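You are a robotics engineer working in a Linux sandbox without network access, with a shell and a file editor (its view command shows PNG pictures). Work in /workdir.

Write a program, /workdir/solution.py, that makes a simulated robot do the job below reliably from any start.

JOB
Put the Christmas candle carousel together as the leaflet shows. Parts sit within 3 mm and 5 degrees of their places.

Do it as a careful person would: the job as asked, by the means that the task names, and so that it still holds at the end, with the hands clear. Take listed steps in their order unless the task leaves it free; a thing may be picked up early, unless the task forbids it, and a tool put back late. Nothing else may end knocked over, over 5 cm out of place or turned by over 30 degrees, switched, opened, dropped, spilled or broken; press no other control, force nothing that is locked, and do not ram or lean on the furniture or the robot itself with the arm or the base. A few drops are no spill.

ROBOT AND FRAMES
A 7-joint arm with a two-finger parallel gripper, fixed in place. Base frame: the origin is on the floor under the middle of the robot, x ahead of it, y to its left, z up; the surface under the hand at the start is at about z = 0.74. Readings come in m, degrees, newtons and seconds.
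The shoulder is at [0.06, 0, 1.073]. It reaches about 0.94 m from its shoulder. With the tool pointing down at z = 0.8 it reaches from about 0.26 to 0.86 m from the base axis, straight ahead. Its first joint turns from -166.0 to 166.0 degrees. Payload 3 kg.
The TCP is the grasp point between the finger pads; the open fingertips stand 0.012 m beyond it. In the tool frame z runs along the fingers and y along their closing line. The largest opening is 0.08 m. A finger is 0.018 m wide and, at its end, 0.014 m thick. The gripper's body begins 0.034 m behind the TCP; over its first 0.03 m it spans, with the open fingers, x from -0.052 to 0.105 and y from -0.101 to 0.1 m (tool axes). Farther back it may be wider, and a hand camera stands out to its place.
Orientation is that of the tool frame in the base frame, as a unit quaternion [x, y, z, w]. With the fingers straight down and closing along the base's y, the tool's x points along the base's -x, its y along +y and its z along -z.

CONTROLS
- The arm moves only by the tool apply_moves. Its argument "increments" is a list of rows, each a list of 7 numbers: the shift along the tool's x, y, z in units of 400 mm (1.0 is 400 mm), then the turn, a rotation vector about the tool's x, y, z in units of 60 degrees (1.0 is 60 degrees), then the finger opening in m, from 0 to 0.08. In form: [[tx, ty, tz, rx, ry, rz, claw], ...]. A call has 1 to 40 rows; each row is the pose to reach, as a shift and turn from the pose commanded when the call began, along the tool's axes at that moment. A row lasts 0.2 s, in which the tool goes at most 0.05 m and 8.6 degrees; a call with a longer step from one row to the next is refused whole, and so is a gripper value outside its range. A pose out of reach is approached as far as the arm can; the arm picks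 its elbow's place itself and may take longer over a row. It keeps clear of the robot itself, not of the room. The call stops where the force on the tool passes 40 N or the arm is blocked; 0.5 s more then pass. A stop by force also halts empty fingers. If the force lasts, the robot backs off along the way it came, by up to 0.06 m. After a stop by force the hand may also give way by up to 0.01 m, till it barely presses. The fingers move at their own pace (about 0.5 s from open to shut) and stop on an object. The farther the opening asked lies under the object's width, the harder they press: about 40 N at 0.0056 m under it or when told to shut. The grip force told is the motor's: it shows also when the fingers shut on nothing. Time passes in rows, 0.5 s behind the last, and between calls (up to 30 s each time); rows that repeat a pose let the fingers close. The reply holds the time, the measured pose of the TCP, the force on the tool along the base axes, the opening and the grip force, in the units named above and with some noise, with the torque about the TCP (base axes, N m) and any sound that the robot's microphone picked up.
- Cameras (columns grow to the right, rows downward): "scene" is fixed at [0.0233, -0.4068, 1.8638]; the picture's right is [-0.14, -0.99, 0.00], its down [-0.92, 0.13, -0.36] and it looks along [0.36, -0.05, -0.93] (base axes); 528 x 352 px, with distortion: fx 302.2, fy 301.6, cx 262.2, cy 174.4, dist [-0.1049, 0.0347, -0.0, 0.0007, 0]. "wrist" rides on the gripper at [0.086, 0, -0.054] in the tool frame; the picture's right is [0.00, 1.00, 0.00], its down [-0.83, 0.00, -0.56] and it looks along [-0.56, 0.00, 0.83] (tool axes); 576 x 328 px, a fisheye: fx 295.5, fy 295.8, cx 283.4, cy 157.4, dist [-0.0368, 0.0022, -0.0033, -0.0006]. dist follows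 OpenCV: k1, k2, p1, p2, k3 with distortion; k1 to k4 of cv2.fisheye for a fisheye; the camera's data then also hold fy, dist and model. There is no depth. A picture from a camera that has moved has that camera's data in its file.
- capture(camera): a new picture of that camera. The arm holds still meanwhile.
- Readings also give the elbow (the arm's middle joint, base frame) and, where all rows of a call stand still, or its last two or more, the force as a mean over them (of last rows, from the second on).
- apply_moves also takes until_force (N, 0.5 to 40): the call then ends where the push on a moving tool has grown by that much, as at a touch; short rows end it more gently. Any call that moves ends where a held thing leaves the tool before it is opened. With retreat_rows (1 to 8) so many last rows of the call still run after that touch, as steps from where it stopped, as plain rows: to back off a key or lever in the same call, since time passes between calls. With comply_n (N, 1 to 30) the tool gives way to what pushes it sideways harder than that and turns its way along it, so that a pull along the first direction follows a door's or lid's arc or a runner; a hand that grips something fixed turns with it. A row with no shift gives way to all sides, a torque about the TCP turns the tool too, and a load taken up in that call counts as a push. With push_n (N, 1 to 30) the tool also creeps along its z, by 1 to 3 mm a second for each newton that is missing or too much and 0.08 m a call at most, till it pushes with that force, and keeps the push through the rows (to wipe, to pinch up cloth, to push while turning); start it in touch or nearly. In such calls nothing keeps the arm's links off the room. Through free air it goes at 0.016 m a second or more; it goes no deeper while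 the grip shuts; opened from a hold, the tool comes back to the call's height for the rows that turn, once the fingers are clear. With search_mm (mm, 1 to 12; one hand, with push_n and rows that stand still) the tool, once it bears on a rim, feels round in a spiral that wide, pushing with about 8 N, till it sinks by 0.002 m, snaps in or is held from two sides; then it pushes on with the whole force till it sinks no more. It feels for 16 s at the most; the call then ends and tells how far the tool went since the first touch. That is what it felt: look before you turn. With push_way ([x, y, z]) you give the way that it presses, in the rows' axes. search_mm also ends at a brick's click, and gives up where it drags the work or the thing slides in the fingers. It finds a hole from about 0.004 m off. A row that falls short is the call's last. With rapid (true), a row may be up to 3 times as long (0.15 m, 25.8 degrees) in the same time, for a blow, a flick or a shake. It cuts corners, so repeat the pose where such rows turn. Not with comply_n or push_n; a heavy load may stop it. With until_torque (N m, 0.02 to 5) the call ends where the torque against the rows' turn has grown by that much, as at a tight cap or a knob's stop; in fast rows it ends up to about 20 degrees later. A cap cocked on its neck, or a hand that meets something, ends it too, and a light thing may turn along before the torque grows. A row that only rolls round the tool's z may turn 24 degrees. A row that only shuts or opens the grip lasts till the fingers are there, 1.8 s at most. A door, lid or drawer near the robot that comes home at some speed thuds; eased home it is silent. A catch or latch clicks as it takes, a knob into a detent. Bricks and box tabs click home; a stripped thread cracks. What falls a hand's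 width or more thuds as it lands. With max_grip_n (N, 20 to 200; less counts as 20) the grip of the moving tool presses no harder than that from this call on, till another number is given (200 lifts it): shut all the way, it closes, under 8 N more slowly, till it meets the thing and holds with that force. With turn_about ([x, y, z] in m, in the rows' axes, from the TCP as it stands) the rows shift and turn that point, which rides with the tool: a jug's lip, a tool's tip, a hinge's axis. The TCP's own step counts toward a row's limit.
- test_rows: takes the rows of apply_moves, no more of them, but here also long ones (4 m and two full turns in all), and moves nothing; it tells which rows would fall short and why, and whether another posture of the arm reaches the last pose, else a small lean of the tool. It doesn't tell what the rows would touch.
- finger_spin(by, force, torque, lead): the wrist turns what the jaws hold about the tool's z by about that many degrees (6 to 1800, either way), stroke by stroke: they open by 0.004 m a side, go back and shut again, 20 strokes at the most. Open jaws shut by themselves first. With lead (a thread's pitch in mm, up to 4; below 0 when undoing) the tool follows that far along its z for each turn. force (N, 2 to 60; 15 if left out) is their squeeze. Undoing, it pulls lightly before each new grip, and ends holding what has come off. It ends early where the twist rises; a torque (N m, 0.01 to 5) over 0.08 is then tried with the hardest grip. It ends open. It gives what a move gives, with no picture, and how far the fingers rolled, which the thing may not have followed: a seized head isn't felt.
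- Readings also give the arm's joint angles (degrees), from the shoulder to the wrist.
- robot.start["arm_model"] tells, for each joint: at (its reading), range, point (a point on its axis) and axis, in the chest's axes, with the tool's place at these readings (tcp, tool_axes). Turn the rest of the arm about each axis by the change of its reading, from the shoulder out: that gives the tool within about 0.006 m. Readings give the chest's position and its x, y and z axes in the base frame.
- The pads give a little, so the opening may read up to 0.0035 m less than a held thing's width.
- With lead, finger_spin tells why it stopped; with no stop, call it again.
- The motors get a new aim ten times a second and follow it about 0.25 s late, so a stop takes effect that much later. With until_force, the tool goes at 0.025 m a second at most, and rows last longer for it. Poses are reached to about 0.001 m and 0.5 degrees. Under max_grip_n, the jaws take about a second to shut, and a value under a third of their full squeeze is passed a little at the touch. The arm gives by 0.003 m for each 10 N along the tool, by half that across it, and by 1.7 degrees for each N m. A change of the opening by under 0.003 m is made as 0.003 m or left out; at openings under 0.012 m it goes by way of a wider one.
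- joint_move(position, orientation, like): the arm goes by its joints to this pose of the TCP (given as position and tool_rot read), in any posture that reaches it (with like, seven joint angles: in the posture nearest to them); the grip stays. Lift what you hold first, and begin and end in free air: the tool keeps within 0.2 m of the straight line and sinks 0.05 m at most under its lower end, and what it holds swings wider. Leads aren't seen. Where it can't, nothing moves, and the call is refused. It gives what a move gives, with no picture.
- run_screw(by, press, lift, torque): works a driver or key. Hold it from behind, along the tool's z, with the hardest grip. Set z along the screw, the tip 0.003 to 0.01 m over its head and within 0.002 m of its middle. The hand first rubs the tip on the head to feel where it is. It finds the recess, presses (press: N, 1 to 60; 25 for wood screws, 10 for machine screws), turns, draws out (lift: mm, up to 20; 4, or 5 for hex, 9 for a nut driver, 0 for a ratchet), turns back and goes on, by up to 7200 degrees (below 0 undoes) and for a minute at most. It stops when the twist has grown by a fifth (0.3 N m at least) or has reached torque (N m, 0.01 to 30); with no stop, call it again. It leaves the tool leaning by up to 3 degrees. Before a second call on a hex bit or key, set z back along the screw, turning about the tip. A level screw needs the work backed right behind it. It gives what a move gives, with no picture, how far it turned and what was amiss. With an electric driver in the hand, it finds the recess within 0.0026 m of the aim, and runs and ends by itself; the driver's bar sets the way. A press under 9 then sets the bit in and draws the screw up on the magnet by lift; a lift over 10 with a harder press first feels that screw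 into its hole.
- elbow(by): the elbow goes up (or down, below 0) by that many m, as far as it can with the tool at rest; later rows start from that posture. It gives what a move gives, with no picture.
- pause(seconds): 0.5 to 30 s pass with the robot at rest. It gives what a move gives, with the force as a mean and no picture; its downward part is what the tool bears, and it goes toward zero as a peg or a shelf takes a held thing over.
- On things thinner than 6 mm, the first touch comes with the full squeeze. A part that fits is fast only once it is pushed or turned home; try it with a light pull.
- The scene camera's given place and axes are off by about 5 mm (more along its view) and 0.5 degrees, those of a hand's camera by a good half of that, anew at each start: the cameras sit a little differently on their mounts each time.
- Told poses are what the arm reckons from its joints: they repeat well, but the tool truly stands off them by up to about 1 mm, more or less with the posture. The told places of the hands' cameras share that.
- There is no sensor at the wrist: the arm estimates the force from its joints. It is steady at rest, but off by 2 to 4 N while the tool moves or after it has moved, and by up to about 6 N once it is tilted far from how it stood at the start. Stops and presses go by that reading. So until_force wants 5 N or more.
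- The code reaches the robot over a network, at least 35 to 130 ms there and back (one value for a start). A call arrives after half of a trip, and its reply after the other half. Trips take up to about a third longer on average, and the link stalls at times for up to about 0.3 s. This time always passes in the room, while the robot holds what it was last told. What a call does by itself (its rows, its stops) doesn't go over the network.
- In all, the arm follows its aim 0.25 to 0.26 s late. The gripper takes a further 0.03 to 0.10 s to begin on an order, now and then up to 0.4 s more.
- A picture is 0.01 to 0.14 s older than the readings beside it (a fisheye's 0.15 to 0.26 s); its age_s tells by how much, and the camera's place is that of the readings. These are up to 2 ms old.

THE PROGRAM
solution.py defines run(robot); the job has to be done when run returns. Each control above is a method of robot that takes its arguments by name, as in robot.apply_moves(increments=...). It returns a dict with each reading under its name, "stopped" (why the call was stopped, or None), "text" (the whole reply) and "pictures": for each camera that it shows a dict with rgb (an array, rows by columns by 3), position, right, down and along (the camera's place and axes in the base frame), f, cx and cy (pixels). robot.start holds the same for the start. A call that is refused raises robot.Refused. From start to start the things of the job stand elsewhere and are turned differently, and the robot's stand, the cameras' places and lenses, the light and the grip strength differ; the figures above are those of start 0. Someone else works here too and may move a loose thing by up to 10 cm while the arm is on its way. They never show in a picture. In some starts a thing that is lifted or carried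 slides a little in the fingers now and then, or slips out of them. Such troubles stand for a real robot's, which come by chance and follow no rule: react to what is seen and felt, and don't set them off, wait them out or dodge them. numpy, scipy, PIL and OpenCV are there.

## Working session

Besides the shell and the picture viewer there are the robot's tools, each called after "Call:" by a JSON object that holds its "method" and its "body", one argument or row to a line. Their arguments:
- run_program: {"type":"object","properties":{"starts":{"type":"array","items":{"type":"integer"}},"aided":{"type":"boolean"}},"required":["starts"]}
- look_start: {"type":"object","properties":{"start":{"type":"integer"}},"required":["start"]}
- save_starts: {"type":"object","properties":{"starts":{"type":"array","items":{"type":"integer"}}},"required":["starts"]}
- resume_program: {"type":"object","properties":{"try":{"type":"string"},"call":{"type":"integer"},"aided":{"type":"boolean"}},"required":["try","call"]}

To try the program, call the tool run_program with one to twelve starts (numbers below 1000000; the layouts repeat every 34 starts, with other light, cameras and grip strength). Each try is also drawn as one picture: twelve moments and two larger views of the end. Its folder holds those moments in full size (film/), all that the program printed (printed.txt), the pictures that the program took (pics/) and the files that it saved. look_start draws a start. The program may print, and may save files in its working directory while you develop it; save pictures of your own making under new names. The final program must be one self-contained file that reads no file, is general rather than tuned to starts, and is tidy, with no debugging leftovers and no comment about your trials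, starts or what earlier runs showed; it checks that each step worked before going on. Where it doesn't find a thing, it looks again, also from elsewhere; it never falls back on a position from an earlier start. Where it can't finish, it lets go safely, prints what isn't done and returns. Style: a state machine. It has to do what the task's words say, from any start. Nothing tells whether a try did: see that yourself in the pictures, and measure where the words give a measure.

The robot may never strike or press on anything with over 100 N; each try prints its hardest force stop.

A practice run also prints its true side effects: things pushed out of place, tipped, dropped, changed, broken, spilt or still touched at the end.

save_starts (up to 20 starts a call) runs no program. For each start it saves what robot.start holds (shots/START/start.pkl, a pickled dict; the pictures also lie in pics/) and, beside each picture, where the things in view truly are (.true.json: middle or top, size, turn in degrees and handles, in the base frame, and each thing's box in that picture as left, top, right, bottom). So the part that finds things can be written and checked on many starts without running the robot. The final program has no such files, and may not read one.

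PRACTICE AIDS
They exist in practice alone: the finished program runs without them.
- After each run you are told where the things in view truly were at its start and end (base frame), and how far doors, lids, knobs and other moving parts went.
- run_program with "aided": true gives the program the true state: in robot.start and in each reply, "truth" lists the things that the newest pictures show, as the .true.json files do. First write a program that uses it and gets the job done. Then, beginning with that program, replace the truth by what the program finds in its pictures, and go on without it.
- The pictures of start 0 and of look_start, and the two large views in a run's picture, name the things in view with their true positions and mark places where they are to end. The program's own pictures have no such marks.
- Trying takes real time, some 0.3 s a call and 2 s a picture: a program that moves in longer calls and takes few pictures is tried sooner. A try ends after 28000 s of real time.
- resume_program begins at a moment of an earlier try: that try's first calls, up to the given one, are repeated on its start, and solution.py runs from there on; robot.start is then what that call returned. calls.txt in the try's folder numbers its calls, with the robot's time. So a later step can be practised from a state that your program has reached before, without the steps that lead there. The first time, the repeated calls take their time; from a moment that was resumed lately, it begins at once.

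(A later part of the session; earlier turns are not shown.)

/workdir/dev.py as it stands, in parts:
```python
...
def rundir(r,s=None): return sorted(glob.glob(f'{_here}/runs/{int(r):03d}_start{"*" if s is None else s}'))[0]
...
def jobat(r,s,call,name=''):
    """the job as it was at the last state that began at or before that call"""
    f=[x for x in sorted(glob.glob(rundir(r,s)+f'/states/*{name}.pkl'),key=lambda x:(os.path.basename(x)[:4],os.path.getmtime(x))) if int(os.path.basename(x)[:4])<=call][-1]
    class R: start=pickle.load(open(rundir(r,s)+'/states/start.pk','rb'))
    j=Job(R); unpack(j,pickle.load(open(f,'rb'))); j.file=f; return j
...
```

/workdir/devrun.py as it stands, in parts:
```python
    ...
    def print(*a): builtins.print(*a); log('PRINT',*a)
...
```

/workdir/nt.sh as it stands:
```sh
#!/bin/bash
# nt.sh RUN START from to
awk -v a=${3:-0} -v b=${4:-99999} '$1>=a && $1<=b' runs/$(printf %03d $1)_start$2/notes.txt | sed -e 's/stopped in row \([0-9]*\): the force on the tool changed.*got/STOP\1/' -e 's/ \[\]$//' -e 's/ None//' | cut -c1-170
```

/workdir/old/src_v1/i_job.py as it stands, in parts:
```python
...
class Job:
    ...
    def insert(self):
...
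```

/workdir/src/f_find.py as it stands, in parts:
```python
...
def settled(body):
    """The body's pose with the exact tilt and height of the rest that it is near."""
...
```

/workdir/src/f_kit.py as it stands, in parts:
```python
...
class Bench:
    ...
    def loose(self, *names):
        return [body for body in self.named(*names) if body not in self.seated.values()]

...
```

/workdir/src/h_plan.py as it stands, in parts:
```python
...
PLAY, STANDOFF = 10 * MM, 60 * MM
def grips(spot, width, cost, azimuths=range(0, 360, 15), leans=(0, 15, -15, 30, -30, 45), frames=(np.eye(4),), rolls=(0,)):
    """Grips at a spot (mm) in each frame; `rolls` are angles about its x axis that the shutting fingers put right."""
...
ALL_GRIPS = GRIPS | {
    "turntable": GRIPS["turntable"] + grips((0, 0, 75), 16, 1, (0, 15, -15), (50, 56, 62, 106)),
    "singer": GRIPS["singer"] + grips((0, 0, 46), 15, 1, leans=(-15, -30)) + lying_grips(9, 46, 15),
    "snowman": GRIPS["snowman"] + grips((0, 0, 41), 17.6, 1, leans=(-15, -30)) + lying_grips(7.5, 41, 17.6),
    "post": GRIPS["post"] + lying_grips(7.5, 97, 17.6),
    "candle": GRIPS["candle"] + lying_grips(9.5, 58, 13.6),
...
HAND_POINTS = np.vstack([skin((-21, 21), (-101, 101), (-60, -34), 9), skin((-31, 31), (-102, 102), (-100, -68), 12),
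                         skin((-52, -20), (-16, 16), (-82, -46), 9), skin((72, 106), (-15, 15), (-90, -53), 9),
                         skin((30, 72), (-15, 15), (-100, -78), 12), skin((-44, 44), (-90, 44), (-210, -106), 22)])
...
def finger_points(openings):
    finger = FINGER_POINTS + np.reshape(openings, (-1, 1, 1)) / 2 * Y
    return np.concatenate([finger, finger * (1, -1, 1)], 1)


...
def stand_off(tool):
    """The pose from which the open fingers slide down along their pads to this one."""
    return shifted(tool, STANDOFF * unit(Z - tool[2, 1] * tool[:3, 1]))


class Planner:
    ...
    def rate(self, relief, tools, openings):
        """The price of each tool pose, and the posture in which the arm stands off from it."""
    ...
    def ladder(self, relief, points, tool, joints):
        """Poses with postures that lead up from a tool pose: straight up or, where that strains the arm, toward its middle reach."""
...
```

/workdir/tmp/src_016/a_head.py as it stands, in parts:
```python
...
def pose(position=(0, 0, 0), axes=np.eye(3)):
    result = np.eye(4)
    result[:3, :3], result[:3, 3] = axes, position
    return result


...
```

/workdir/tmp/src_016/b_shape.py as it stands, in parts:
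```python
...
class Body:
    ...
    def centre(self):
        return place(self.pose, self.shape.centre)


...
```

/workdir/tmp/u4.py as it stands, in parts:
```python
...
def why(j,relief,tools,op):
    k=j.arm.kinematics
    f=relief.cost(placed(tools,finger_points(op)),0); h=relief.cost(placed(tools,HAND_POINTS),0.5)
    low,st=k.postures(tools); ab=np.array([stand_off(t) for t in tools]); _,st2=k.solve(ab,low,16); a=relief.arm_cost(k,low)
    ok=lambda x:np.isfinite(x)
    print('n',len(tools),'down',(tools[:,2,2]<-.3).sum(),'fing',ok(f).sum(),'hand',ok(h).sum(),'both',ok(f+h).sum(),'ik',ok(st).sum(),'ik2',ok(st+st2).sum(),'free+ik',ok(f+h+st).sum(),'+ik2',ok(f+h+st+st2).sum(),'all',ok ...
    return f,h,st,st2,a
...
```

Call:
{"method": "run_program", "body": {
  "starts": [7,9,11,12,25,0,15,2,16,20,28,33]
}}

```text
start 7: the program ran to its end; ended at 1348 s after 842 calls; force stops 0; side effects: none; picture: runs/017_start7/film.png
truly, at the start (base frame, m): carousel base middle [0.605, 0.376, 0.777], turned -39.0 degrees; carousel turntable middle [0.527, 0.179, 0.814], turned -30.0 degrees; snowman figure middle [0.876, 0.014, 0.766], turned -147.0 degrees; carol singer figure middle [0.716, 0.072, 0.769], turned 87.0 degrees; carol singer figure middle [0.866, 0.266, 0.769], turned 54.0 degrees; carousel post middle [0.745, 0.262, 0.805], turned -53.0 degrees; small candle middle [0.701, 0.228, 0.782], turned -53.0 degrees; carousel post middle [0.775, 0.222, 0.805], turned -53.0 degrees; small candle middle [0.731, 0.188, 0.782], turned -53.0 degrees; carousel post middle [0.806, 0.182, 0.805], turned -53.0 degrees; small candle middle [0.761, 0.148, 0.782], turned -53.0 degrees; carousel post middle [0.836, 0.142, 0.805], turned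 -53.0 degrees; small candle middle [0.791, 0.108, 0.782], turned -53.0 degrees; carousel cross middle [0.257, 0.529, 0.745], turned 37.0 degrees; fan hub middle [0.414, 0.452, 0.751], turned -46.0 degrees; fan vane middle [0.331, 0.727, 0.762], turned 45.0 degrees
truly, at the end (base frame, m): carousel base middle [0.605, 0.376, 0.777], turned -39.0 degrees; carousel turntable middle [0.605, 0.376, 0.836], turned -173.0 degrees; snowman figure middle [0.581, 0.358, 0.794], turned -157.0 degrees; carol singer figure middle [0.602, 0.405, 0.797], turned -94.0 degrees; carousel post middle [0.612, 0.314, 0.817], turned -123.0 degrees; small candle middle [0.553, 0.311, 0.794], turned -174.0 degrees; carousel post middle [0.667, 0.383, 0.817], turned -59.0 degrees; carousel post middle [0.544, 0.369, 0.817], turned 159.0 degrees; small candle middle [0.54, 0.428, 0.794], turned 112.0 degrees; carousel post middle [0.599, 0.438, 0.817], turned 29.0 degrees; carousel cross middle [0.605, 0.376, 0.868], turned -39.0 degrees; fan hub middle [0.605, 0.376, 0.908], turned -68.0 degrees; fan vane middle [0.646, 0.427, 0.919], turned 52.0 degrees; fan vane middle [0.582, 0.437, 0.919], turned 112.0 degrees; fan vane middle [0.67, 0.367, 0.919], turned -8.0 degrees; fan vane middle [0.565, 0.325, 0.919], turned -128.0 degrees
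align: the post has left the fingers
carry: the held thing left the tool; the commanded pose is now the measured one
recover: the vane has left the fingers
seated 20 real 1853 cpu 152

start 9: the program ran to its end; ended at 1192 s after 729 calls; force stops 0; side effects: none; picture: runs/017_start9/film.png
truly, at the start (base frame, m): carousel base middle [0.324, -0.463, 0.777], turned -54.0 degrees; carousel turntable middle [0.117, -0.346, 0.814], turned 64.0 degrees; snowman figure middle [0.041, -0.51, 0.766], turned -23.0 degrees; carol singer figure middle [0.225, -0.631, 0.769], turned 177.0 degrees; carol singer figure middle [0.185, -0.676, 0.769], turned 169.0 degrees; carousel post middle [0.164, -0.585, 0.805], turned -142.0 degrees; small candle middle [0.13, -0.541, 0.782], turned -142.0 degrees; carousel post middle [0.124, -0.616, 0.805], turned -142.0 degrees; small candle middle [0.09, -0.572, 0.782], turned -142.0 degrees; carousel post middle [0.085, -0.646, 0.805], turned -142.0 degrees; small candle middle [0.051, -0.602, 0.782], turned -142.0 degrees; carousel post middle [0.045, -0.677, 0.805], turned -142.0 degrees; small candle middle [0.011, -0.633, 0.782], turned -142.0 degrees; carousel cross middle [0.413, -0.056, 0.745], turned 43.0 degrees; fan hub middle [0.332, -0.125, 0.751], turned -29.0 degrees; fan vane middle [0.573, 0.01, 0.747], turned 106.0 degrees
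truly, at the end (base frame, m): carousel base middle [0.324, -0.463, 0.777], turned -54.0 degrees; carousel turntable middle [0.324, -0.463, 0.836], turned -83.0 degrees; snowman figure middle [0.295, -0.466, 0.794], turned -20.0 degrees; carol singer figure middle [0.336, -0.435, 0.797], turned -45.0 degrees; carousel post middle [0.334, -0.401, 0.817], turned -19.0 degrees; small candle middle [0.392, -0.413, 0.794], turned -13.0 degrees; carousel post middle [0.263, -0.454, 0.817], turned 168.0 degrees; small candle middle [0.275, -0.396, 0.794], turned 98.0 degrees; carousel post middle [0.386, -0.472, 0.817], turned -66.0 degrees; small candle middle [0.258, -0.512, 0.794], turned -177.0 degrees; carousel post middle [0.315, -0.524, 0.817], turned -98.0 degrees; small candle middle [0.374, -0.53, 0.794], turned -84.0 degrees; carousel cross middle [0.324, -0.462, 0.868], turned -53.0 degrees; fan hub middle [0.324, -0.463, 0.909], turned -54.0 degrees; fan vane middle [0.285, -0.41, 0.917], turned 126.0 degrees; fan vane middle [0.363, -0.515, 0.922], turned -54.0 degrees
pick: the arm finds no clear way
pick: the arm finds no clear way
pick: the arm finds no clear way
pick: the arm finds no clear way
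pick: the arm finds no clear way
pick: the arm finds no clear way
pick: the arm finds no clear way
pick: the arm finds no clear way
pick: the arm finds no clear way
Not done: 2 x vane on the hub
seated 18 real 1649 cpu 178

start 11: the program ran to its end; ended at 1096 s after 666 calls; force stops 0; side effects: none; picture: runs/017_start11/film.png
truly, at the start (base frame, m): carousel base middle [0.487, 0.339, 0.777], turned -44.0 degrees; carousel turntable middle [0.553, 0.07, 0.814], turned -152.0 degrees; snowman figure middle [0.324, 0.262, 0.766], turned 119.0 degrees; carol singer figure middle [0.478, 0.152, 0.769], turned -89.0 degrees; carol singer figure middle [0.639, 0.134, 0.769], turned -102.0 degrees; carousel post middle [0.735, 0.29, 0.805], turned -54.0 degrees; small candle middle [0.69, 0.257, 0.782], turned -54.0 degrees; carousel post middle [0.765, 0.249, 0.805], turned -54.0 degrees; small candle middle [0.719, 0.216, 0.782], turned -54.0 degrees; carousel post middle [0.794, 0.209, 0.805], turned -54.0 degrees; small candle middle [0.749, 0.176, 0.782], turned -54.0 degrees; carousel post middle [0.824, 0.169, 0.805], turned -54.0 degrees; small candle middle [0.778, 0.136, 0.782], turned -54.0 degrees; carousel cross middle [0.15, 0.5, 0.745], turned -35.0 degrees; fan hub middle [0.298, 0.408, 0.751], turned -130.0 degrees; fan vane middle [0.142, 0.78, 0.747], turned -125.0 degrees
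truly, at the end (base frame, m): carousel base middle [0.487, 0.339, 0.777], turned -44.0 degrees; carousel turntable middle [0.487, 0.339, 0.836], turned 143.0 degrees; snowman figure middle [0.457, 0.343, 0.794], turned -23.0 degrees; carol singer figure middle [0.499, 0.311, 0.797], turned 180.0 degrees; carol singer figure middle [0.505, 0.363, 0.797], turned 36.0 degrees; carousel post middle [0.489, 0.277, 0.817], turned -104.0 degrees; small candle middle [0.429, 0.278, 0.794], turned 158.0 degrees; carousel post middle [0.425, 0.337, 0.817], turned 79.0 degrees; small candle middle [0.427, 0.396, 0.794], turned 111.0 degrees; carousel post middle [0.486, 0.401, 0.817], turned -14.0 degrees; small candle middle [0.545, 0.399, 0.794], turned 5.0 degrees; carousel cross middle [0.488, 0.339, 0.868], turned -133.0 degrees; fan hub middle [0.487, 0.339, 0.908], turned -145.0 degrees; fan vane middle [0.434, 0.302, 0.919], turned -145.0 degrees; fan vane middle [0.428, 0.366, 0.919], turned 155.0 degrees; fan vane middle [0.541, 0.376, 0.919], turned 35.0 degrees
seated 20 real 1536 cpu 124

start 12: the program ran to its end; ended at 1275 s after 756 calls; force stops 1, the hardest at 40 N; side effects: none; picture: runs/017_start12/film.png
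truly, at the start (base frame, m): carousel base middle [0.557, 0.332, 0.777], turned 50.0 degrees; carousel turntable middle [0.662, 0.08, 0.814], turned -37.0 degrees; snowman figure middle [0.545, 0.083, 0.766], turned 21.0 degrees; carol singer figure middle [0.646, -0.031, 0.769], turned 130.0 degrees; carol singer figure middle [0.873, 0.359, 0.769], turned 139.0 degrees; carousel post middle [0.747, 0.206, 0.805], turned -40.0 degrees; small candle middle [0.711, 0.164, 0.782], turned -40.0 degrees; carousel post middle [0.785, 0.174, 0.805], turned -40.0 degrees; small candle middle [0.749, 0.131, 0.782], turned -40.0 degrees; carousel post middle [0.823, 0.141, 0.805], turned -40.0 degrees; small candle middle [0.787, 0.099, 0.782], turned -40.0 degrees; carousel post middle [0.861, 0.109, 0.805], turned -40.0 degrees; small candle middle [0.825, 0.066, 0.782], turned -40.0 degrees; carousel cross middle [0.229, 0.515, 0.745], turned -44.0 degrees; fan hub middle [0.386, 0.409, 0.751], turned -23.0 degrees; fan vane middle [0.126, 0.644, 0.747], turned -119.0 degrees
truly, at the end (base frame, m): carousel base middle [0.557, 0.332, 0.777], turned 50.0 degrees; carousel turntable middle [0.557, 0.332, 0.836], turned 146.0 degrees; snowman figure middle [0.569, 0.305, 0.794], turned -60.0 degrees; carol singer figure middle [0.527, 0.335, 0.797], turned -42.0 degrees; carol singer figure middle [0.574, 0.357, 0.797], turned -33.0 degrees; carousel post middle [0.563, 0.271, 0.817], turned -119.0 degrees; small candle middle [0.503, 0.269, 0.794], turned -163.0 degrees; carousel post middle [0.619, 0.338, 0.817], turned -10.0 degrees; small candle middle [0.494, 0.386, 0.794], turned 102.0 degrees; carousel post middle [0.552, 0.394, 0.817], turned 26.0 degrees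; small candle middle [0.611, 0.396, 0.794], turned 23.0 degrees; carousel post middle [0.495, 0.327, 0.817], turned -58.0 degrees; carousel cross middle [0.558, 0.332, 0.868], turned -130.0 degrees; fan hub middle [0.557, 0.333, 0.908], turned 8.0 degrees; fan vane middle [0.621, 0.342, 0.919], turned 8.0 degrees; fan vane middle [0.517, 0.384, 0.919], turned 128.0 degrees
pick: the fingers missed the vane
pick: the fingers missed the vane
pick: it found no way there; nothing moved
seated 20 real 1746 cpu 145

start 25: the program ran to its end; ended at 1460 s after 902 calls; force stops 0; side effects: none; picture: runs/017_start25/film.png
truly, at the start (base frame, m): carousel base middle [0.713, 0.403, 0.777], turned 39.0 degrees; carousel turntable middle [0.635, 0.084, 0.814], turned -136.0 degrees; snowman figure middle [0.766, -0.046, 0.766], turned 138.0 degrees; carol singer figure middle [0.704, 0.023, 0.769], turned -91.0 degrees; carol singer figure middle [0.903, -0.017, 0.769], turned -78.0 degrees; carousel post middle [0.746, 0.194, 0.805], turned -42.0 degrees; small candle middle [0.709, 0.152, 0.782], turned -42.0 degrees; carousel post middle [0.784, 0.161, 0.805], turned -42.0 degrees; small candle middle [0.746, 0.119, 0.782], turned -42.0 degrees; carousel post middle [0.821, 0.127, 0.805], turned -42.0 degrees; small candle middle [0.783, 0.086, 0.782], turned -42.0 degrees; carousel post middle [0.858, 0.094, 0.805], turned -42.0 degrees; small candle middle [0.82, 0.052, 0.782], turned -42.0 degrees; carousel cross middle [0.303, 0.494, 0.745], turned 25.0 degrees; fan hub middle [0.557, 0.226, 0.751], turned 123.0 degrees; fan vane middle [0.404, 0.816, 0.747], turned -135.0 degrees
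truly, at the end (base frame, m): carousel base middle [0.664, 0.362, 0.777], turned 33.0 degrees; carousel turntable middle [0.664, 0.362, 0.836], turned -177.0 degrees; snowman figure middle [0.639, 0.346, 0.794], turned 76.0 degrees; carol singer figure middle [0.691, 0.348, 0.797], turned 5.0 degrees; carousel post middle [0.651, 0.302, 0.817], turned -133.0 degrees; small candle middle [0.734, 0.408, 0.794], turned 165.0 degrees; carousel post middle [0.725, 0.349, 0.817], turned -27.0 degrees; small candle middle [0.594, 0.317, 0.794], turned 172.0 degrees; carousel post middle [0.677, 0.423, 0.817], turned 21.0 degrees; small candle middle [0.619, 0.433, 0.794], turned 98.0 degrees; carousel post middle [0.603, 0.375, 0.817], turned -67.0 degrees; small candle middle [0.71, 0.292, 0.794], turned 90.0 degrees; carousel cross middle [0.664, 0.362, 0.868], turned -57.0 degrees; fan hub middle [0.664, 0.363, 0.909], turned 106.0 degrees; fan vane middle [0.344, 0.858, 0.747], turned -145.0 degrees; fan vane middle [0.601, 0.379, 0.921], turned 166.0 degrees
pick: the turntable is not where it was
carry: it found no way there; nothing moved
pick: the fingers missed the vane
choose: there is no way to handle the vane
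choose: there is no way to handle the vane
pick: the fingers missed the vane
pick: the fingers missed the vane
choose: there is no way to handle the vane
choose: there is no way to handle the vane
choose: there is no way to handle the vane
choose: there is no way to handle the vane
Not done: 1 x vane on the hub
seated 19 real 1924 cpu 190

start 0: the program ran to its end; ended at 1679 s after 1017 calls; force stops 0; side effects: none; picture: runs/017_start0/film.png
truly, at the start (base frame, m): carousel base middle [0.402, -0.488, 0.777], turned 25.0 degrees; carousel turntable middle [0.094, -0.784, 0.814], turned -127.0 degrees; snowman figure middle [0.095, -0.615, 0.766], turned 5.0 degrees; carol singer figure middle [0.263, -0.793, 0.769], turned 83.0 degrees; carol singer figure middle [0.202, -0.527, 0.769], turned -59.0 degrees; carousel post middle [0.296, -0.635, 0.805], turned -138.0 degrees; small candle middle [0.258, -0.593, 0.782], turned -138.0 degrees; carousel post middle [0.259, -0.668, 0.805], turned -138.0 degrees; small candle middle [0.221, -0.627, 0.782], turned -138.0 degrees; carousel post middle [0.222, -0.702, 0.805], turned -138.0 degrees; small candle middle [0.184, -0.66, 0.782], turned -138.0 degrees; carousel post middle [0.185, -0.735, 0.805], turned -138.0 degrees; small candle middle [0.147, -0.694, 0.782], turned -138.0 degrees; carousel cross middle [0.541, -0.11, 0.745], turned 21.0 degrees; fan hub middle [0.438, -0.213, 0.751], turned -120.0 degrees; fan vane middle [0.73, -0.041, 0.747], turned -85.0 degrees
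truly, at the end (base frame, m): carousel base middle [0.402, -0.488, 0.777], turned 25.0 degrees; carousel turntable middle [0.402, -0.488, 0.836], turned 64.0 degrees; carol singer figure middle [0.377, -0.505, 0.797], turned 143.0 degrees; carol singer figure middle [0.429, -0.502, 0.797], turned 91.0 degrees; carousel post middle [0.344, -0.467, 0.817], turned -124.0 degrees; small candle middle [0.478, -0.453, 0.794], turned -35.0 degrees; small candle middle [0.367, -0.413, 0.794], turned 73.0 degrees; carousel post middle [0.423, -0.43, 0.817], turned -15.0 degrees; small candle middle [0.326, -0.524, 0.794], turned 169.0 degrees; carousel post middle [0.46, -0.51, 0.817], turned -85.0 degrees; small candle middle [0.437, -0.564, 0.794], turned -109.0 degrees; carousel cross middle [0.402, -0.489, 0.868], turned 25.0 degrees; fan hub middle [0.402, -0.488, 0.908], turned -161.0 degrees; fan vane middle [0.463, -0.467, 0.919], turned 19.0 degrees; fan vane middle [0.34, -0.509, 0.919], turned -161.0 degrees; fan vane middle [0.414, -0.424, 0.919], turned 79.0 degrees
align: the snowman or its seat has turned
push: the singer does not go in
pick: the hub is not where it was
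align: the hub is not where it was
align: the hub is not where it was
align: the hub is not where it was
align: the hub is not where it was
align: the hub is not where it was
seated 20 real 2340 cpu 221

start 15: the program ran to its end; ended at 1124 s after 693 calls; force stops 0; side effects: none; picture: runs/017_start15/film.png
truly, at the start (base frame, m): carousel base middle [0.484, 0.343, 0.777], turned -45.0 degrees; carousel turntable middle [0.535, 0.139, 0.814], turned 71.0 degrees; snowman figure middle [0.449, 0.065, 0.766], turned -21.0 degrees; carol singer figure middle [0.652, 0.046, 0.769], turned -59.0 degrees; carol singer figure middle [0.77, 0.011, 0.769], turned -156.0 degrees; carousel post middle [0.709, 0.278, 0.805], turned -48.0 degrees; small candle middle [0.667, 0.241, 0.782], turned -48.0 degrees; carousel post middle [0.742, 0.241, 0.805], turned -48.0 degrees; small candle middle [0.701, 0.204, 0.782], turned -48.0 degrees; carousel post middle [0.776, 0.204, 0.805], turned -48.0 degrees; small candle middle [0.734, 0.166, 0.782], turned -48.0 degrees; carousel post middle [0.809, 0.167, 0.805], turned -48.0 degrees; small candle middle [0.768, 0.129, 0.782], turned -48.0 degrees; carousel cross middle [0.091, 0.592, 0.745], turned -53.0 degrees; fan hub middle [0.38, 0.192, 0.751], turned -172.0 degrees; fan vane middle [0.324, 0.716, 0.753], turned -61.0 degrees
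truly, at the end (base frame, m): carousel base middle [0.484, 0.343, 0.777], turned -45.0 degrees; carousel turntable middle [0.484, 0.343, 0.836], turned 30.0 degrees; snowman figure middle [0.499, 0.317, 0.794], turned -108.0 degrees; carol singer figure middle [0.454, 0.343, 0.797], turned 112.0 degrees; carol singer figure middle [0.5, 0.369, 0.797], turned -23.0 degrees; carousel post middle [0.423, 0.343, 0.817], turned -20.0 degrees; small candle middle [0.425, 0.402, 0.794], turned 73.0 degrees; carousel post middle [0.485, 0.281, 0.817], turned -105.0 degrees; small candle middle [0.425, 0.284, 0.794], turned -180.0 degrees; carousel post middle [0.547, 0.343, 0.817], turned -14.0 degrees; small candle middle [0.543, 0.402, 0.794], turned 0.0 degrees; carousel post middle [0.485, 0.405, 0.817], turned -1.0 degrees; small candle middle [0.543, 0.284, 0.794], turned -78.0 degrees; carousel cross middle [0.485, 0.343, 0.868], turned -135.0 degrees; fan hub middle [0.485, 0.343, 0.908], turned -136.0 degrees; fan vane middle [0.501, 0.28, 0.919], turned -76.0 degrees
seated 20 real 1570 cpu 125

start 2: the program ran to its end; ended at 1315 s after 759 calls; force stops 0; side effects: none; picture: runs/017_start2/film.png
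truly, at the start (base frame, m): carousel base middle [0.38, 0.381, 0.777], turned -47.0 degrees; carousel turntable middle [0.674, 0.265, 0.814], turned 132.0 degrees; snowman figure middle [0.314, 0.239, 0.766], turned -88.0 degrees; carol singer figure middle [0.489, 0.047, 0.769], turned -159.0 degrees; carol singer figure middle [0.645, 0.119, 0.769], turned 148.0 degrees; carousel post middle [0.496, 0.28, 0.805], turned -35.0 degrees; small candle middle [0.463, 0.235, 0.782], turned -35.0 degrees; carousel post middle [0.537, 0.252, 0.805], turned -35.0 degrees; small candle middle [0.504, 0.206, 0.782], turned -35.0 degrees; carousel post middle [0.577, 0.223, 0.805], turned -35.0 degrees; small candle middle [0.545, 0.177, 0.782], turned -35.0 degrees; carousel post middle [0.618, 0.194, 0.805], turned -35.0 degrees; small candle middle [0.586, 0.148, 0.782], turned -35.0 degrees; carousel cross middle [0.162, 0.452, 0.745], turned 148.0 degrees; fan hub middle [0.383, 0.621, 0.751], turned -97.0 degrees; fan vane middle [0.118, 0.713, 0.758], turned 156.0 degrees
truly, at the end (base frame, m): carousel base middle [0.38, 0.381, 0.777], turned -47.0 degrees; carousel turntable middle [0.38, 0.381, 0.836], turned 29.0 degrees; snowman figure middle [0.396, 0.407, 0.794], turned -3.0 degrees; carol singer figure middle [0.351, 0.381, 0.797], turned 67.0 degrees; carol singer figure middle [0.395, 0.355, 0.797], turned 95.0 degrees; carousel post middle [0.378, 0.319, 0.817], turned -58.0 degrees; small candle middle [0.319, 0.324, 0.794], turned -162.0 degrees; carousel post middle [0.442, 0.379, 0.817], turned -3.0 degrees; small candle middle [0.324, 0.442, 0.794], turned 92.0 degrees; carousel post middle [0.318, 0.383, 0.817], turned 176.0 degrees; small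 candle middle [0.437, 0.32, 0.794], turned -80.0 degrees; carousel post middle [0.382, 0.443, 0.817], turned 13.0 degrees; small candle middle [0.441, 0.438, 0.794], turned 2.0 degrees; carousel cross middle [0.381, 0.381, 0.868], turned 133.0 degrees; fan hub middle [0.38, 0.381, 0.908], turned -123.0 degrees; fan vane middle [0.344, 0.327, 0.919], turned -123.0 degrees
seated 20 real 1804 cpu 148

start 16: the program ran to its end; ended at 1675 s after 1078 calls; force stops 1, the hardest at 40 N; side effects: none; picture: runs/017_start16/film.png
truly, at the start (base frame, m): carousel base middle [0.458, 0.231, 0.777], turned 149.0 degrees; carousel turntable middle [0.542, -0.006, 0.814], turned -152.0 degrees; snowman figure middle [0.737, -0.04, 0.766], turned -125.0 degrees; carol singer figure middle [0.608, 0.061, 0.769], turned 26.0 degrees; carol singer figure middle [0.357, 0.112, 0.769], turned 70.0 degrees; carousel post middle [0.666, 0.189, 0.805], turned -40.0 degrees; small candle middle [0.63, 0.146, 0.782], turned -40.0 degrees; carousel post middle [0.705, 0.157, 0.805], turned -40.0 degrees; small candle middle [0.669, 0.114, 0.782], turned -40.0 degrees; carousel post middle [0.743, 0.125, 0.805], turned -40.0 degrees; small candle middle [0.707, 0.082, 0.782], turned -40.0 degrees; carousel post middle [0.781, 0.093, 0.805], turned -40.0 degrees; small candle middle [0.745, 0.05, 0.782], turned -40.0 degrees; carousel cross middle [0.177, 0.444, 0.745], turned -43.0 degrees; fan hub middle [0.251, 0.189, 0.751], turned 95.0 degrees; fan vane middle [0.025, 0.518, 0.747], turned -109.0 degrees
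truly, at the end (base frame, m): carousel base middle [0.458, 0.232, 0.777], turned 149.0 degrees; carousel turntable middle [0.458, 0.232, 0.836], turned 121.0 degrees; snowman figure middle [0.459, 0.201, 0.794], turned -176.0 degrees; carol singer figure middle [0.484, 0.247, 0.797], turned 152.0 degrees; carol singer figure middle [0.432, 0.246, 0.797], turned -121.0 degrees; carousel post middle [0.398, 0.217, 0.817], turned 101.0 degrees; small candle middle [0.416, 0.16, 0.794], turned -153.0 degrees; carousel post middle [0.474, 0.171, 0.817], turned -86.0 degrees; small candle middle [0.387, 0.275, 0.794], turned 111.0 degrees; carousel post middle [0.444, 0.292, 0.817], turned 33.0 degrees; small candle middle [0.501, 0.303, 0.794], turned 20.0 degrees; carousel post middle [0.519, 0.247, 0.817], turned 4.0 degrees; small candle middle [0.53, 0.189, 0.794], turned -55.0 degrees; carousel cross middle [0.458, 0.231, 0.868], turned -31.0 degrees; fan hub middle [0.458, 0.232, 0.908], turned 33.0 degrees; fan vane middle [0.404, 0.196, 0.919], turned -147.0 degrees
pick: the pose is out of reach
pick: the pose is out of reach
pick: the pose is out of reach
carry: the held thing left the tool; the commanded pose is now the measured one
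recover: the vane has left the fingers
pick: the fingers missed the vane
pick: the fingers missed the vane
pick: the fingers missed the vane
seated 20 real 2195 cpu 174

start 20: the program ran to its end; ended at 1453 s after 886 calls; force stops 0; side effects: none; picture: runs/017_start20/film.png
truly, at the start (base frame, m): carousel base middle [0.484, 0.414, 0.777], turned -45.0 degrees; carousel turntable middle [0.52, 0.183, 0.814], turned -38.0 degrees; snowman figure middle [0.57, 0.26, 0.766], turned 42.0 degrees; carol singer figure middle [0.775, 0.313, 0.769], turned -118.0 degrees; carol singer figure middle [0.901, 0.265, 0.769], turned 174.0 degrees; carousel post middle [0.67, 0.338, 0.805], turned -45.0 degrees; small candle middle [0.631, 0.298, 0.782], turned -45.0 degrees; carousel post middle [0.706, 0.302, 0.805], turned -45.0 degrees; small candle middle [0.666, 0.263, 0.782], turned -45.0 degrees; carousel post middle [0.741, 0.267, 0.805], turned -45.0 degrees; small candle middle [0.701, 0.228, 0.782], turned -45.0 degrees; carousel post middle [0.776, 0.232, 0.805], turned -45.0 degrees; small candle middle [0.737, 0.192, 0.782], turned -45.0 degrees; carousel cross middle [0.131, 0.57, 0.745], turned -60.0 degrees; fan hub middle [0.392, 0.685, 0.751], turned -46.0 degrees; fan vane middle [0.254, 0.829, 0.747], turned 106.0 degrees
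truly, at the end (base frame, m): carousel base middle [0.485, 0.414, 0.777], turned -45.0 degrees; carousel turntable middle [0.484, 0.414, 0.836], turned -105.0 degrees; snowman figure middle [0.492, 0.385, 0.794], turned 135.0 degrees; carol singer figure middle [0.506, 0.435, 0.797], turned -129.0 degrees; carol singer figure middle [0.455, 0.421, 0.797], turned 117.0 degrees; carousel post middle [0.422, 0.413, 0.817], turned 165.0 degrees; small candle middle [0.426, 0.355, 0.794], turned 161.0 degrees; carousel post middle [0.547, 0.414, 0.817], turned -104.0 degrees; small candle middle [0.544, 0.355, 0.794], turned -90.0 degrees; carousel post middle [0.485, 0.352, 0.817], turned -95.0 degrees; small candle middle [0.425, 0.472, 0.794], turned 73.0 degrees; carousel post middle [0.485, 0.476, 0.817], turned 30.0 degrees; small candle middle [0.543, 0.473, 0.794], turned 18.0 degrees; carousel cross middle [0.485, 0.413, 0.868], turned -135.0 degrees; fan hub middle [0.484, 0.414, 0.908], turned -13.0 degrees; fan vane middle [0.503, 0.351, 0.919], turned -73.0 degrees
pick: the singer is not where it was
choose: there is no way to handle the singer
choose: there is no way to handle the singer
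pick: the singer is not where it was
choose: there is no way to handle the singer
choose: there is no way to handle the singer
pick: stopped in row 5: the held thing left the tool; the commanded pose is now the measured one
recover: the candle has left the fingers
carry: stopped in row 7: the held thing left the tool; the commanded pose is now the measured one
recover: the vane has left the fingers
seated 20 real 1910 cpu 186

start 28: the program ran to its end; ended at 1418 s after 855 calls; force stops 1, the hardest at 40 N; side effects: none; picture: runs/017_start28/film.png
truly, at the start (base frame, m): carousel base middle [0.659, 0.356, 0.777], turned -147.0 degrees; carousel turntable middle [0.657, 0.023, 0.814], turned 35.0 degrees; snowman figure middle [0.791, 0.012, 0.766], turned 30.0 degrees; carol singer figure middle [0.539, 0.182, 0.769], turned -99.0 degrees; carol singer figure middle [0.826, 0.302, 0.769], turned -3.0 degrees; carousel post middle [0.789, 0.222, 0.805], turned -48.0 degrees; small candle middle [0.747, 0.185, 0.782], turned -48.0 degrees; carousel post middle [0.822, 0.184, 0.805], turned -48.0 degrees; small candle middle [0.78, 0.147, 0.782], turned -48.0 degrees; carousel post middle [0.855, 0.147, 0.805], turned -48.0 degrees; small candle middle [0.814, 0.11, 0.782], turned -48.0 degrees; carousel post middle [0.889, 0.11, 0.805], turned -48.0 degrees; small candle middle [0.847, 0.072, 0.782], turned -48.0 degrees; carousel cross middle [0.162, 0.505, 0.745], turned -134.0 degrees; fan hub middle [0.446, 0.314, 0.751], turned 126.0 degrees; fan vane middle [0.323, 0.404, 0.747], turned 34.0 degrees
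truly, at the end (base frame, m): carousel base middle [0.659, 0.355, 0.777], turned -147.0 degrees; carousel turntable middle [0.659, 0.355, 0.836], turned -56.0 degrees; snowman figure middle [0.686, 0.342, 0.794], turned 82.0 degrees; carol singer figure middle [0.657, 0.386, 0.797], turned -17.0 degrees; carol singer figure middle [0.634, 0.338, 0.797], turned 45.0 degrees; carousel post middle [0.672, 0.416, 0.817], turned -15.0 degrees; small candle middle [0.729, 0.401, 0.794], turned 176.0 degrees; carousel post middle [0.72, 0.342, 0.817], turned -27.0 degrees; small candle middle [0.589, 0.31, 0.794], turned 168.0 degrees; carousel post middle [0.599, 0.369, 0.817], turned -45.0 degrees; small candle middle [0.614, 0.426, 0.794], turned -93.0 degrees; carousel post middle [0.646, 0.295, 0.817], turned 24.0 degrees; small candle middle [0.704, 0.285, 0.794], turned 86.0 degrees; carousel cross middle [0.659, 0.356, 0.868], turned 123.0 degrees; fan hub middle [0.659, 0.355, 0.908], turned 110.0 degrees; fan vane middle [0.595, 0.367, 0.919], turned 170.0 degrees
align: the base is not where it was
align: the base is not where it was
pick: the fingers missed the vane
pick: stopped in row 5: the held thing left the tool; the commanded pose is now the measured one
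recover: the vane has left the fingers
pick: the fingers missed the vane
seated 20 real 2017 cpu 195

start 33: the program ran to its end; ended at 554 s after 354 calls; force stops 0; side effects: none; picture: runs/017_start33/film.png
truly, at the start (base frame, m): carousel base middle [0.548, 0.411, 0.777], turned -46.0 degrees; carousel turntable middle [0.641, 0.171, 0.814], turned 15.0 degrees; snowman figure middle [0.721, 0.103, 0.766], turned 33.0 degrees; carol singer figure middle [0.643, 0.043, 0.769], turned 28.0 degrees; carol singer figure middle [0.89, 0.248, 0.769], turned -54.0 degrees; carousel post middle [0.74, 0.298, 0.805], turned -40.0 degrees; small candle middle [0.704, 0.255, 0.782], turned -40.0 degrees; carousel post middle [0.778, 0.265, 0.805], turned -40.0 degrees; small candle middle [0.742, 0.223, 0.782], turned -40.0 degrees; carousel post middle [0.816, 0.233, 0.805], turned -40.0 degrees; small candle middle [0.78, 0.19, 0.782], turned -40.0 degrees; carousel post middle [0.854, 0.201, 0.805], turned -40.0 degrees; small candle middle [0.818, 0.158, 0.782], turned -40.0 degrees; carousel cross middle [0.213, 0.547, 0.745], turned -142.0 degrees; fan hub middle [0.328, 0.374, 0.751], turned -98.0 degrees; fan vane middle [0.351, 0.492, 0.747], turned -96.0 degrees
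truly, at the end (base frame, m): carousel base middle [0.548, 0.411, 0.777], turned -46.0 degrees; carousel turntable middle [0.548, 0.411, 0.836], turned -137.0 degrees; snowman figure middle [0.539, 0.383, 0.794], turned 6.0 degrees; carol singer figure middle [0.528, 0.434, 0.797], turned 158.0 degrees; carol singer figure middle [0.89, 0.248, 0.769], turned -54.0 degrees; carousel post middle [0.74, 0.298, 0.805], turned -40.0 degrees; small candle middle [0.704, 0.255, 0.782], turned -40.0 degrees; carousel post middle [0.778, 0.265, 0.805], turned -40.0 degrees; small candle middle [0.742, 0.223, 0.782], turned -40.0 degrees; carousel post middle [0.816, 0.233, 0.805], turned -40.0 degrees; small candle middle [0.78, 0.19, 0.782], turned -40.0 degrees; carousel post middle [0.854, 0.201, 0.805], turned -40.0 degrees; small candle middle [0.818, 0.158, 0.782], turned -40.0 degrees; carousel cross middle [0.213, 0.547, 0.745], turned -142.0 degrees; fan hub middle [0.328, 0.374, 0.751], turned -98.0 degrees; fan vane middle [0.351, 0.492, 0.747], turned -96.0 degrees
choose: there is no way to handle the singer
choose: there is no way to handle the singer
choose: there is no way to handle the singer
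choose: there is no way to handle the singer
choose: there is no way to handle the singer
choose: there is no way to handle the singer
choose: there is no way to handle the singer
choose: there is no way to handle the singer
choose: there is no way to handle the singer
Not done: 1 x singer or snowman on the turntable
Not done: 4 x post on the base
Not done: 1 x cross on the base
Not done: 4 x candle on the base
Not done: 1 x hub on the turntable
Not done: 6 x vane on the hub
seated 3 real 762 cpu 118
```

```bash
cd /workdir; for s in 7 9 11 12 25 0 15 2 16 20 28 33; do echo "17 $s" > tmp/w_$s.txt; done; grep -H "TABLE\|found" runs/017_start*/notes.txt | sed 's/runs.017_start//; s/.notes.txt//; s/array//g; s/\([0-9]\.[0-9][0-9][0-9]\)[0-9]*/\1/g; s/\.00//g; s/  */ /g' | sed 's/roll \([0-9.]*\) .*/roll \1/' | awk '/found/{printf " => %s\n", substr($0,index($0,"(["),70); next}{printf "%s", $0}' | cut -c1-200
```

```text
0:174 PLAN singer [0.263 -0.792 0.770] 1.46 TABLE [0 0 46] lean 19.98 roll 0 => ([ 0.118, -0.524, 0.768]), ([-0., 0., 8.]))]
0:840 PLAN vane [0.541 -0.311 1.092] 0.05 TABLE [20.33 0.48 18.70] lean 17.98 roll 0 => ([ 0.542, -0.106, 0.747]), ([-39., 9., -92.]))]
0:888 PLAN vane [0.511 -0.366 1.105] 0.04 TABLE [21.44 -0.16 14.08] lean 16.01 roll 0 => ([ 0.542, -0.104, 0.748]), ([-40., 9., -93.]))]
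0:936 PLAN vane [0.398 -0.406 1.107] 0.03 TABLE [22.23 -0.03 13.24] lean 12.88 roll 0 => ([ 0.541, -0.105, 0.747 ]), ([-39., 10., -93.]))]
11:29 PLAN vane [0.598 0.479 0.748] 1.05 TABLE [15.20 -6.42 20.38] lean 24.97 roll 0 => ([ 0.696, -0.032, 0.748]), ([-39., 9., -3.]))]
12:28 PLAN vane [0.613 0.498 0.747] 1.11 TABLE [15.20 -6.42 20.38] lean -24.97 roll 012:48 PLAN vane [0.624 0.496 0.750] 1.10 TABLE [15.20 -6.42 20.38] lean -24.97 roll 012:68 PLAN vane [0.637 0.486 0
 => 12:681 PRINT pick: it found no way there; nothing moved
12:692 PLAN vane [0.388 0.281 0.747] 2.30 TABLE [15.20 -6.42 20.38] lean -24.97 roll 0 => ([0.292, 0.430, 0.746]), ([-40., 8., 56.]))]
15:28 PLAN vane [0.547 0.477 0.748] 1.08 TABLE [15.20 -6.42 20.38] lean 24.97 roll 0 => ([0.575, 0.010 , 0.748]), ([-39., 9., -33.]))]
15:628 PLAN vane [0.322 0.715 0.753] 3.28 TABLE [0 -10.70 -13] lean -87.44 roll 11 => ([0.214, 0.488, 0.746]), ([-37., 9., 142.]))]
16:617 PLAN vane [0.177 0.670 0.756] 10.33 TABLE [0 0 -16] lean -19.98 roll 0 => ([0.036, 0.588, 0.754]), ([-116., -13., 98.]))]
16:649 PLAN vane [0.037 0.588 0.755] 4.22 TABLE [0 -10.70 -13] lean -87.44 roll 1116:663 PLAN vane [0.037 0.588 0.755] 4.22 TABLE [0 -10.70 -13] lean -87.44 roll 1116:678 PLAN vane [0.037 0.588 0.755]
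16:748 PLAN vane [0.021 0.576 0.751] 3.16 TABLE [0 -10.70 -13] lean -87.44 roll 1116:774 PLAN vane [0.049 0.623 0.752] 13.19 TABLE [0 0 -16] lean -19.98 roll 0 => ([0.034, 0.594 , 0.752 ]), ([-87., -1
16:807 PLAN vane [0.034 0.594 0.752] 3.55 TABLE [22 -7 6.80] lean 0 roll 0 => ([0.044, 0.583, 0.748]), ([-40., 9., 55.]))]
16:866 PLAN vane [0.430 0.493 0.754] 20.56 TABLE [0 0 -16] lean 0 roll 0 => ([0.021, 0.589, 0.753]), ([174., 1., 0.]))]
16:895 PLAN vane [0.021 0.589 0.753] 10.16 TABLE [0 0 -16] lean -19.98 roll 0 => ([0.013 , 0.590, 0.752]), ([ 92., -9., 110.]))]
16:927 PLAN vane [0.013 0.590 0.753] 5.17 TABLE [0 10.70 -13] lean -87.44 roll 1116:947 PLAN vane [0.011 0.590 0.752] 5.17 TABLE [0 10.70 -13] lean -87.44 roll 1116:967 PLAN vane [0.011 0.590 0.752] 5
2:28 PLAN vane [0.271 0.574 0.762] 0.22 TABLE [22 0 13.80] lean 9.99 roll 0 => ([ 0.631, -0.030, 0.748]), ([-38., 10., -91.]))]
2:58 PLAN vane [0.309 0.536 0.763] 0.28 TABLE [22 0 13.80] lean 9.99 roll 0 => ([-0.071, 0.650, 0.747]), ([-40., 9., 27.]))]
2:636 PLAN vane [0.117 0.713 0.757] 1.06 TABLE [15.20 -6.42 20.38] lean -24.97 roll 0 => ([0.068, 0.510, 0.745]), ([-36., 8., 86.]))]
2:694 PLAN vane [0.263 0.747 0.747] 2.39 TABLE [15.20 -7.40 22.46] lean -44.94 roll 0 => ([0.070, 0.507, 0.748]), ([-36., 10., 147.]))]
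20:29 PLAN vane [0.361 0.290 0.747] 1.11 TABLE [15.20 -6.42 20.38] lean 24.97 roll 0 => ([0.637 , 0.082, 0.747]), ([-40., 9., -3.]))]
20:58 PLAN vane [0.415 0.571 0.762] 0.20 TABLE [22 0 13.80] lean 9.99 roll 0 => ([0.015, 0.721 , 0.746]), ([-40., 9., 58.]))]
20:192 PLAN singer [0.775 0.314 0.770] 3.16 TABLE [0 0 46] lean -0 roll 020:249 PLAN singer [0.776 0.313 0.768] 3.56 TABLE [0 0 46] lean -0 roll 020:305 PLAN singer [0.776 0.313 0.768] 5.39 TABLE [0 0
25:29 PLAN vane [0.574 0.320 0.747] 1.06 TABLE [15.20 -6.42 20.38] lean 24.97 roll 0 => ([0.173, 0.625 , 0.746]), ([-40., 9., 57.]))]
 => 25:631 PRINT carry: it found no way there; nothing moved
25:656 PLAN vane [0.553 0.644 0.747] 3.18 TABLE [15.20 -7.40 22.46] lean -44.94 roll 0 => ([0.392, 0.403, 0.747]), ([-36., 9., 116.]))]
25:717 PLAN vane [0.405 0.817 0.745] 5.13 TABLE [63 -5.23 13.30] lean -23.18 roll 025:780 PLAN vane [0.382 0.828 0.747] 5.72 TABLE [63 -5.23 13.30] lean -23.18 roll 025:800 PLAN vane [0.368 0.841 0.74
28:58 PLAN singer [0.826 0.299 0.770] 1.63 TABLE [0 0 46] lean 19.98 roll 0 => ([0.565, 0.086, 0.769]), ([-0., -0., -1.]))]
28:744 PLAN vane [0.560 0.588 0.748] 2.82 TABLE [15.20 -7.40 22.46] lean -44.94 roll 028:789 PLAN vane [0.548 0.594 0.750] 3.47 TABLE [15.20 -7.40 22.46] lean 62.89 roll 0 => ([0.283, 0.445, 0.747]), 
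33:28 PLAN vane [0.639 0.556 0.747] 1.08 TABLE [15.20 -6.42 20.38] lean -24.97 roll 0 => ([0.265, 0.451, 0.746]), ([-40., 9., 56.]))]
33:57 PLAN vane [0.448 0.610 0.762] 0.15 TABLE [22 0 13.80] lean 9.99 roll 0 => ([0.108, 0.609, 0.745]), ([-41., 7., 27.]))]
7:132 PLAN singer [0.866 0.266 0.770] 3.38 TABLE [0 0 46] lean -29.97 roll 0 => ([0.649, 0.094, 0.769]), ([-0., 0., -7.]))]
7:309 PLAN post [0.557 0.177 0.749] 3.23 TABLE [-7.50 0 97] lean 44.94 roll 0 => ([0.650, 0.093, 0.800]), ([ -0., -0., -11.]))]
7:718 PLAN vane [0.295 0.834 0.748] 2.56 TABLE [15.20 -7.40 22.46] lean 4.99 roll 07:746 PLAN vane [0.296 0.446 0.756] 10.91 TABLE [0 0 -16] lean -19.98 roll 0 => ([0.329, 0.470, 0.750]), ([ -90., -11
7:778 PLAN vane [0.330 0.471 0.751] 2.98 TABLE [22 -7 6.80] lean -0 roll 0 => ([0.323, 0.473, 0.748]), ([-40., 8., 73.]))]
```

```bash
cd /workdir && cat > tmp/w3.py <<'E'
import sys; sys.path.insert(0,'/workdir'); sys.path.insert(0,'/workdir/tmp')
from t7 import *
from u4 import why
def first(r,s,text): return [int(l.split()[0]) for l in open(rundir(r,s)+'/notes.txt') if text in l][0]
if __name__=='__main__':
  for s in (33,20):
    c=first(17,s,'no way to handle'); j=jobat(17,s,c,'choose'); p=j.bench.loose('singer')[0]
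    print(s,c,p.centre,np.linalg.norm(p.centre[:2]-(0.06,0)),p.pose[2,2])
    before,after,w,pr=map(np.array,zip(*ALL_GRIPS['singer']))
    f,h,st,st2,a=why(j,j.planner.relief([p]),settled(p)@before,w+PLAY)
    for i in np.flatnonzero(np.isfinite(f+h+st)): print('  ',i,f[i],h[i],st[i].round(1),st2[i].round(1),a[i])
    G=grips((0,0,46),15,0,range(0,360,10),range(-40,46,5)); before,after,w,pr=map(np.array,zip(*G))
    c=j.planner.rate(j.planner.relief([p]),settled(p)@before,w+PLAY)[0].reshape(36,-1); print(dict(zip(range(-40,46,5),c.min(0).round(1).tolist())))
  c=first(17,9,'no clear way'); j=jobat(17,9,c,'pick'); P=j.planner
  relief, points = P.relief(), np.vstack([HAND_POINTS, finger_points(0.08)[0], finger_points(0.02)[0]])
  for t,q in P.ladder(relief,points,stand_off(settled(j.plan.part)@j.plan.grip.before),j.plan.pick_joints): print('  rung',t[:3,3],t[:3,2].round(2),q.round())
E
python3 tmp/w3.py
```

```text
33 204 [0.8903 0.2484 0.7697] 0.8667100789446948 0.9999999996025491
n 177 down 174 fing 165 hand 43 both 43 ik 31 ik2 31 free+ik 0 +ik2 0 all 0
{-40: inf, -35: inf, -30: inf, -25: inf, -20: inf, -15: inf, -10: inf, -5: inf, 0: inf, 5: inf, 10: inf, 15: inf, 20: inf, 25: inf, 30: inf, 35: inf, 40: inf, 45: inf}
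20 208 [0.7753 0.3122 0.7687] 0.7804701657026617 0.9999962929729211
n 177 down 174 fing 159 hand 17 both 17 ik 108 ik2 108 free+ik 0 +ik2 0 all 0
{-40: inf, -35: inf, -30: inf, -25: inf, -20: inf, -15: inf, -10: inf, -5: 3.5, 0: 3.0, 5: inf, 10: inf, 15: inf, 20: inf, 25: inf, 30: inf, 35: inf, 40: inf, 45: inf}
  rung [ 0.2151 -0.2523  0.8177] [ 0.4  -0.01 -0.92] [-150.   24.   53.  169.  -81.   -4. -106.]
```

```bash
cd /workdir && ./nt.sh 17 0 60 174 | grep -v "^[0-9]* hold" | cut -c1-140 | head -70
```

```text
66 locate snowman [0.42 0.97 -0.37] [0.01 0.03 0.00] 0.87
70 locate snowman [0.27 0.05 -0.20] [-0.01 0.01 0.00] 0.80
71 grasp 17.90 [-0.36 0.15 0.30] [-0.22 -0.03 -0.06] [-0.09 -0.04 -0.03]
80 locate base [-0.82 -0.24 -0.84] [0.03 -0.00 -0.15] 0.62
80 locate turntable [0.30 -0.36 -0.54] [-0.01 -0.06 48.99] 0.48
80 locate turntable [0.00 -0.00 -0.00] [0.00 -0.00 -0.88] 0.48
80 locate turntable [-0.03 0.03 0.00] [0.04 0.01 -44.55] 0.70
80 locate turntable [-0.00 0.02 -0.00] [0.00 -0.00 -0.24] 0.70
80 ROTOR turntable 44.44
80 PRINT align: the snowman or its seat has turned
89 locate base [-0.59 0.09 0.36] [-0.05 -0.01 0.12] 0.63
89 locate base [0.03 0.00 0.02] [0.00 0.00 0.03] 0.63
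89 locate turntable [0.37 -0.48 0.17] [-0.03 -0.06 -0.60] 0.94
89 locate turntable [-0.00 -0.00 0.00] [-0.00 -0.00 0.06] 0.94
89 confirm turntable [0.04 -0.12 0.42] [-0.05 -0.09 0.07] 0.94 0.94 False
91 PLAN snowman [0.491 -0.360 1.122] 0.57 seat [0.05 0.03 41.45] lean 39.93 roll 0.00 [-63 53 3 67 10 98 -162]
95 locate base [0.78 0.01 -0.51] [0.06 -0.03 -0.19] 0.67
95 locate turntable [0.14 -0.27 -0.09] [-0.01 -0.03 0.56] 0.78
95 locate turntable [0.00 -0.00 0.00] [-0.00 -0.00 -0.01] 0.78
98 locate base [0.09 -0.02 -0.25] [-0.01 0.02 0.13] 0.69
98 locate turntable [0.06 -0.10 0.07] [0.01 -0.04 -0.16] 0.65
98 locate turntable [0.00 -0.00 -0.00] [-0.00 -0.00 0.00] 0.65
100 lower 6 [0.085 0.351 1.158] [-0.60 1.80 0.70] False
101 lower 7 [0.49 -0.05 0.36] [-0.30 0.60 1.20] True
105 locate base [-0.01 0.06 0.08] [-0.03 -0.03 -0.15] 0.67
105 locate turntable [0.16 -0.21 0.01] [-0.01 -0.02 0.09] 0.79
105 locate turntable [-0.00 0.00 0.00] [-0.00 0.00 -0.01] 0.79
105 confirm snowman [0.58 -0.24 -0.11] [0.06 0.48 0.01] 0.72 0.74 False
105 SEATED snowman pokes 0 -58.74
105 SPIN 165.00
112 locate base [-0.33 -0.30 0.57] [-0.02 0.06 0.07] 0.56
112 locate turntable [0.37 -0.09 -0.09] [-0.04 0.04 0.39] 0.91
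112 locate turntable [-0.00 0.00 -0.00] [0.00 0.00 -0.09] 0.91
119 locate base [0.58 0.29 0.01] [0.04 -0.03 0.12] 0.58
119 locate turntable [-0.14 -0.35 -0.27] [0.006 -0.030 0.780] 0.87
119 locate turntable [0.00 -0.00 -0.00] [0.00 -0.00 -0.17] 0.87
119 PLAN singer [0.202 -0.526 0.770] 3.18 seat [0.00 0.00 46.00] lean 39.95 roll 0.00 [-100 24 17 126 53 43 -132] [-60 55 16 64 -21 102 -190
126 locate singer [0.26 0.15 -0.52] [-0.03 -0.01 0.00] 0.84
130 locate singer [0.01 -0.09 -0.01] [-0.01 -0.00 -0.00] 0.75
131 grasp 16.50 [-0.04 -0.06 -0.49] [-0.16 -0.23 -0.02] [0.14 0.89 0.45]
140 locate base [-0.66 -0.04 -0.20] [-0.04 0.06 0.01] 0.63
140 locate turntable [-0.04 -0.24 0.03] [-0.00 0.01 0.18] 0.67
140 locate turntable [0.00 0.00 -0.00] [0.00 0.00 -0.00] 0.67
143 locate base [0.25 0.01 -0.33] [0.06 -0.09 0.01] 0.59
143 locate turntable [-0.17 -0.23 0.32] [-0.00 0.01 -0.01] 0.56
143 locate turntable [-0.00 -0.00 0.00] [-0.00 0.00 0.00] 0.56
145 lower 6 [-0.01 0.46 9.15] [-0.50 1.80 0.70] True
148 locate base [0.03 0.01 0.21] [-0.01 0.02 -0.01] 0.62
148 locate turntable [-0.02 -0.23 -0.02] [-0.01 -0.00 -0.30] 0.63
148 locate turntable [0.00 0.00 0.00] [-0.00 0.00 0.00] 0.63
151 locate base [-0.03 -0.09 -0.21] [-0.01 0.01 -0.15] 0.59
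151 locate turntable [-0.05 -0.25 0.08] [-0.01 -0.00 -0.09] 0.58
151 locate turntable [-0.00 -0.00 -0.00] [-0.00 0.00 0.00] 0.58
153 lower 6 [0.41 -0.40 9.19] [-0.700 0.800 1.000] True
156 locate base [-0.13 0.04 -0.13] [-0.01 -0.00 -0.02] 0.63
156 locate turntable [-0.02 -0.19 -0.03] [-0.01 0.01 -0.01] 0.64
156 locate turntable [0.00 0.00 0.00] [0.00 0.00 -0.00] 0.64
159 locate base [0.13 -0.24 0.26] [0.01 0.00 -0.02] 0.60
159 locate turntable [-0.08 -0.21 0.02] [-0.00 0.01 -0.05] 0.58
159 locate turntable [0.00 0.00 0.00] [-0.00 0.00 -0.00] 0.58
161 lower 6 [-0.63 0.41 9.27] [0.90 1.00 1.30] True
164 locate base [0.20 -0.06 0.02] [-0.03 -0.04 0.11] 0.62
164 locate turntable [-0.00 -0.20 -0.10] [-0.01 -0.01 -0.08] 0.62
164 locate turntable [-0.00 -0.00 -0.00] [0.00 0.00 0.00] 0.63
167 locate base [0.03 -0.18 0.00] [-0.01 -0.03 0.04] 0.58
167 locate turntable [-0.08 -0.20 0.06] [-0.01 0.01 0.04] 0.55
167 locate turntable [-0.00 0.00 -0.00] [-0.00 0.00 0.00] 0.55
169 lower 6 [0.472 -0.096 0.824] [-0.80 1.40 -0.40] False
170 lower 7 [0.47 0.00 0.02] [-1.60 2.10 0.10] True
174 locate base [-0.46 0.63 0.27] [0.02 0.06 0.02] 0.62
```

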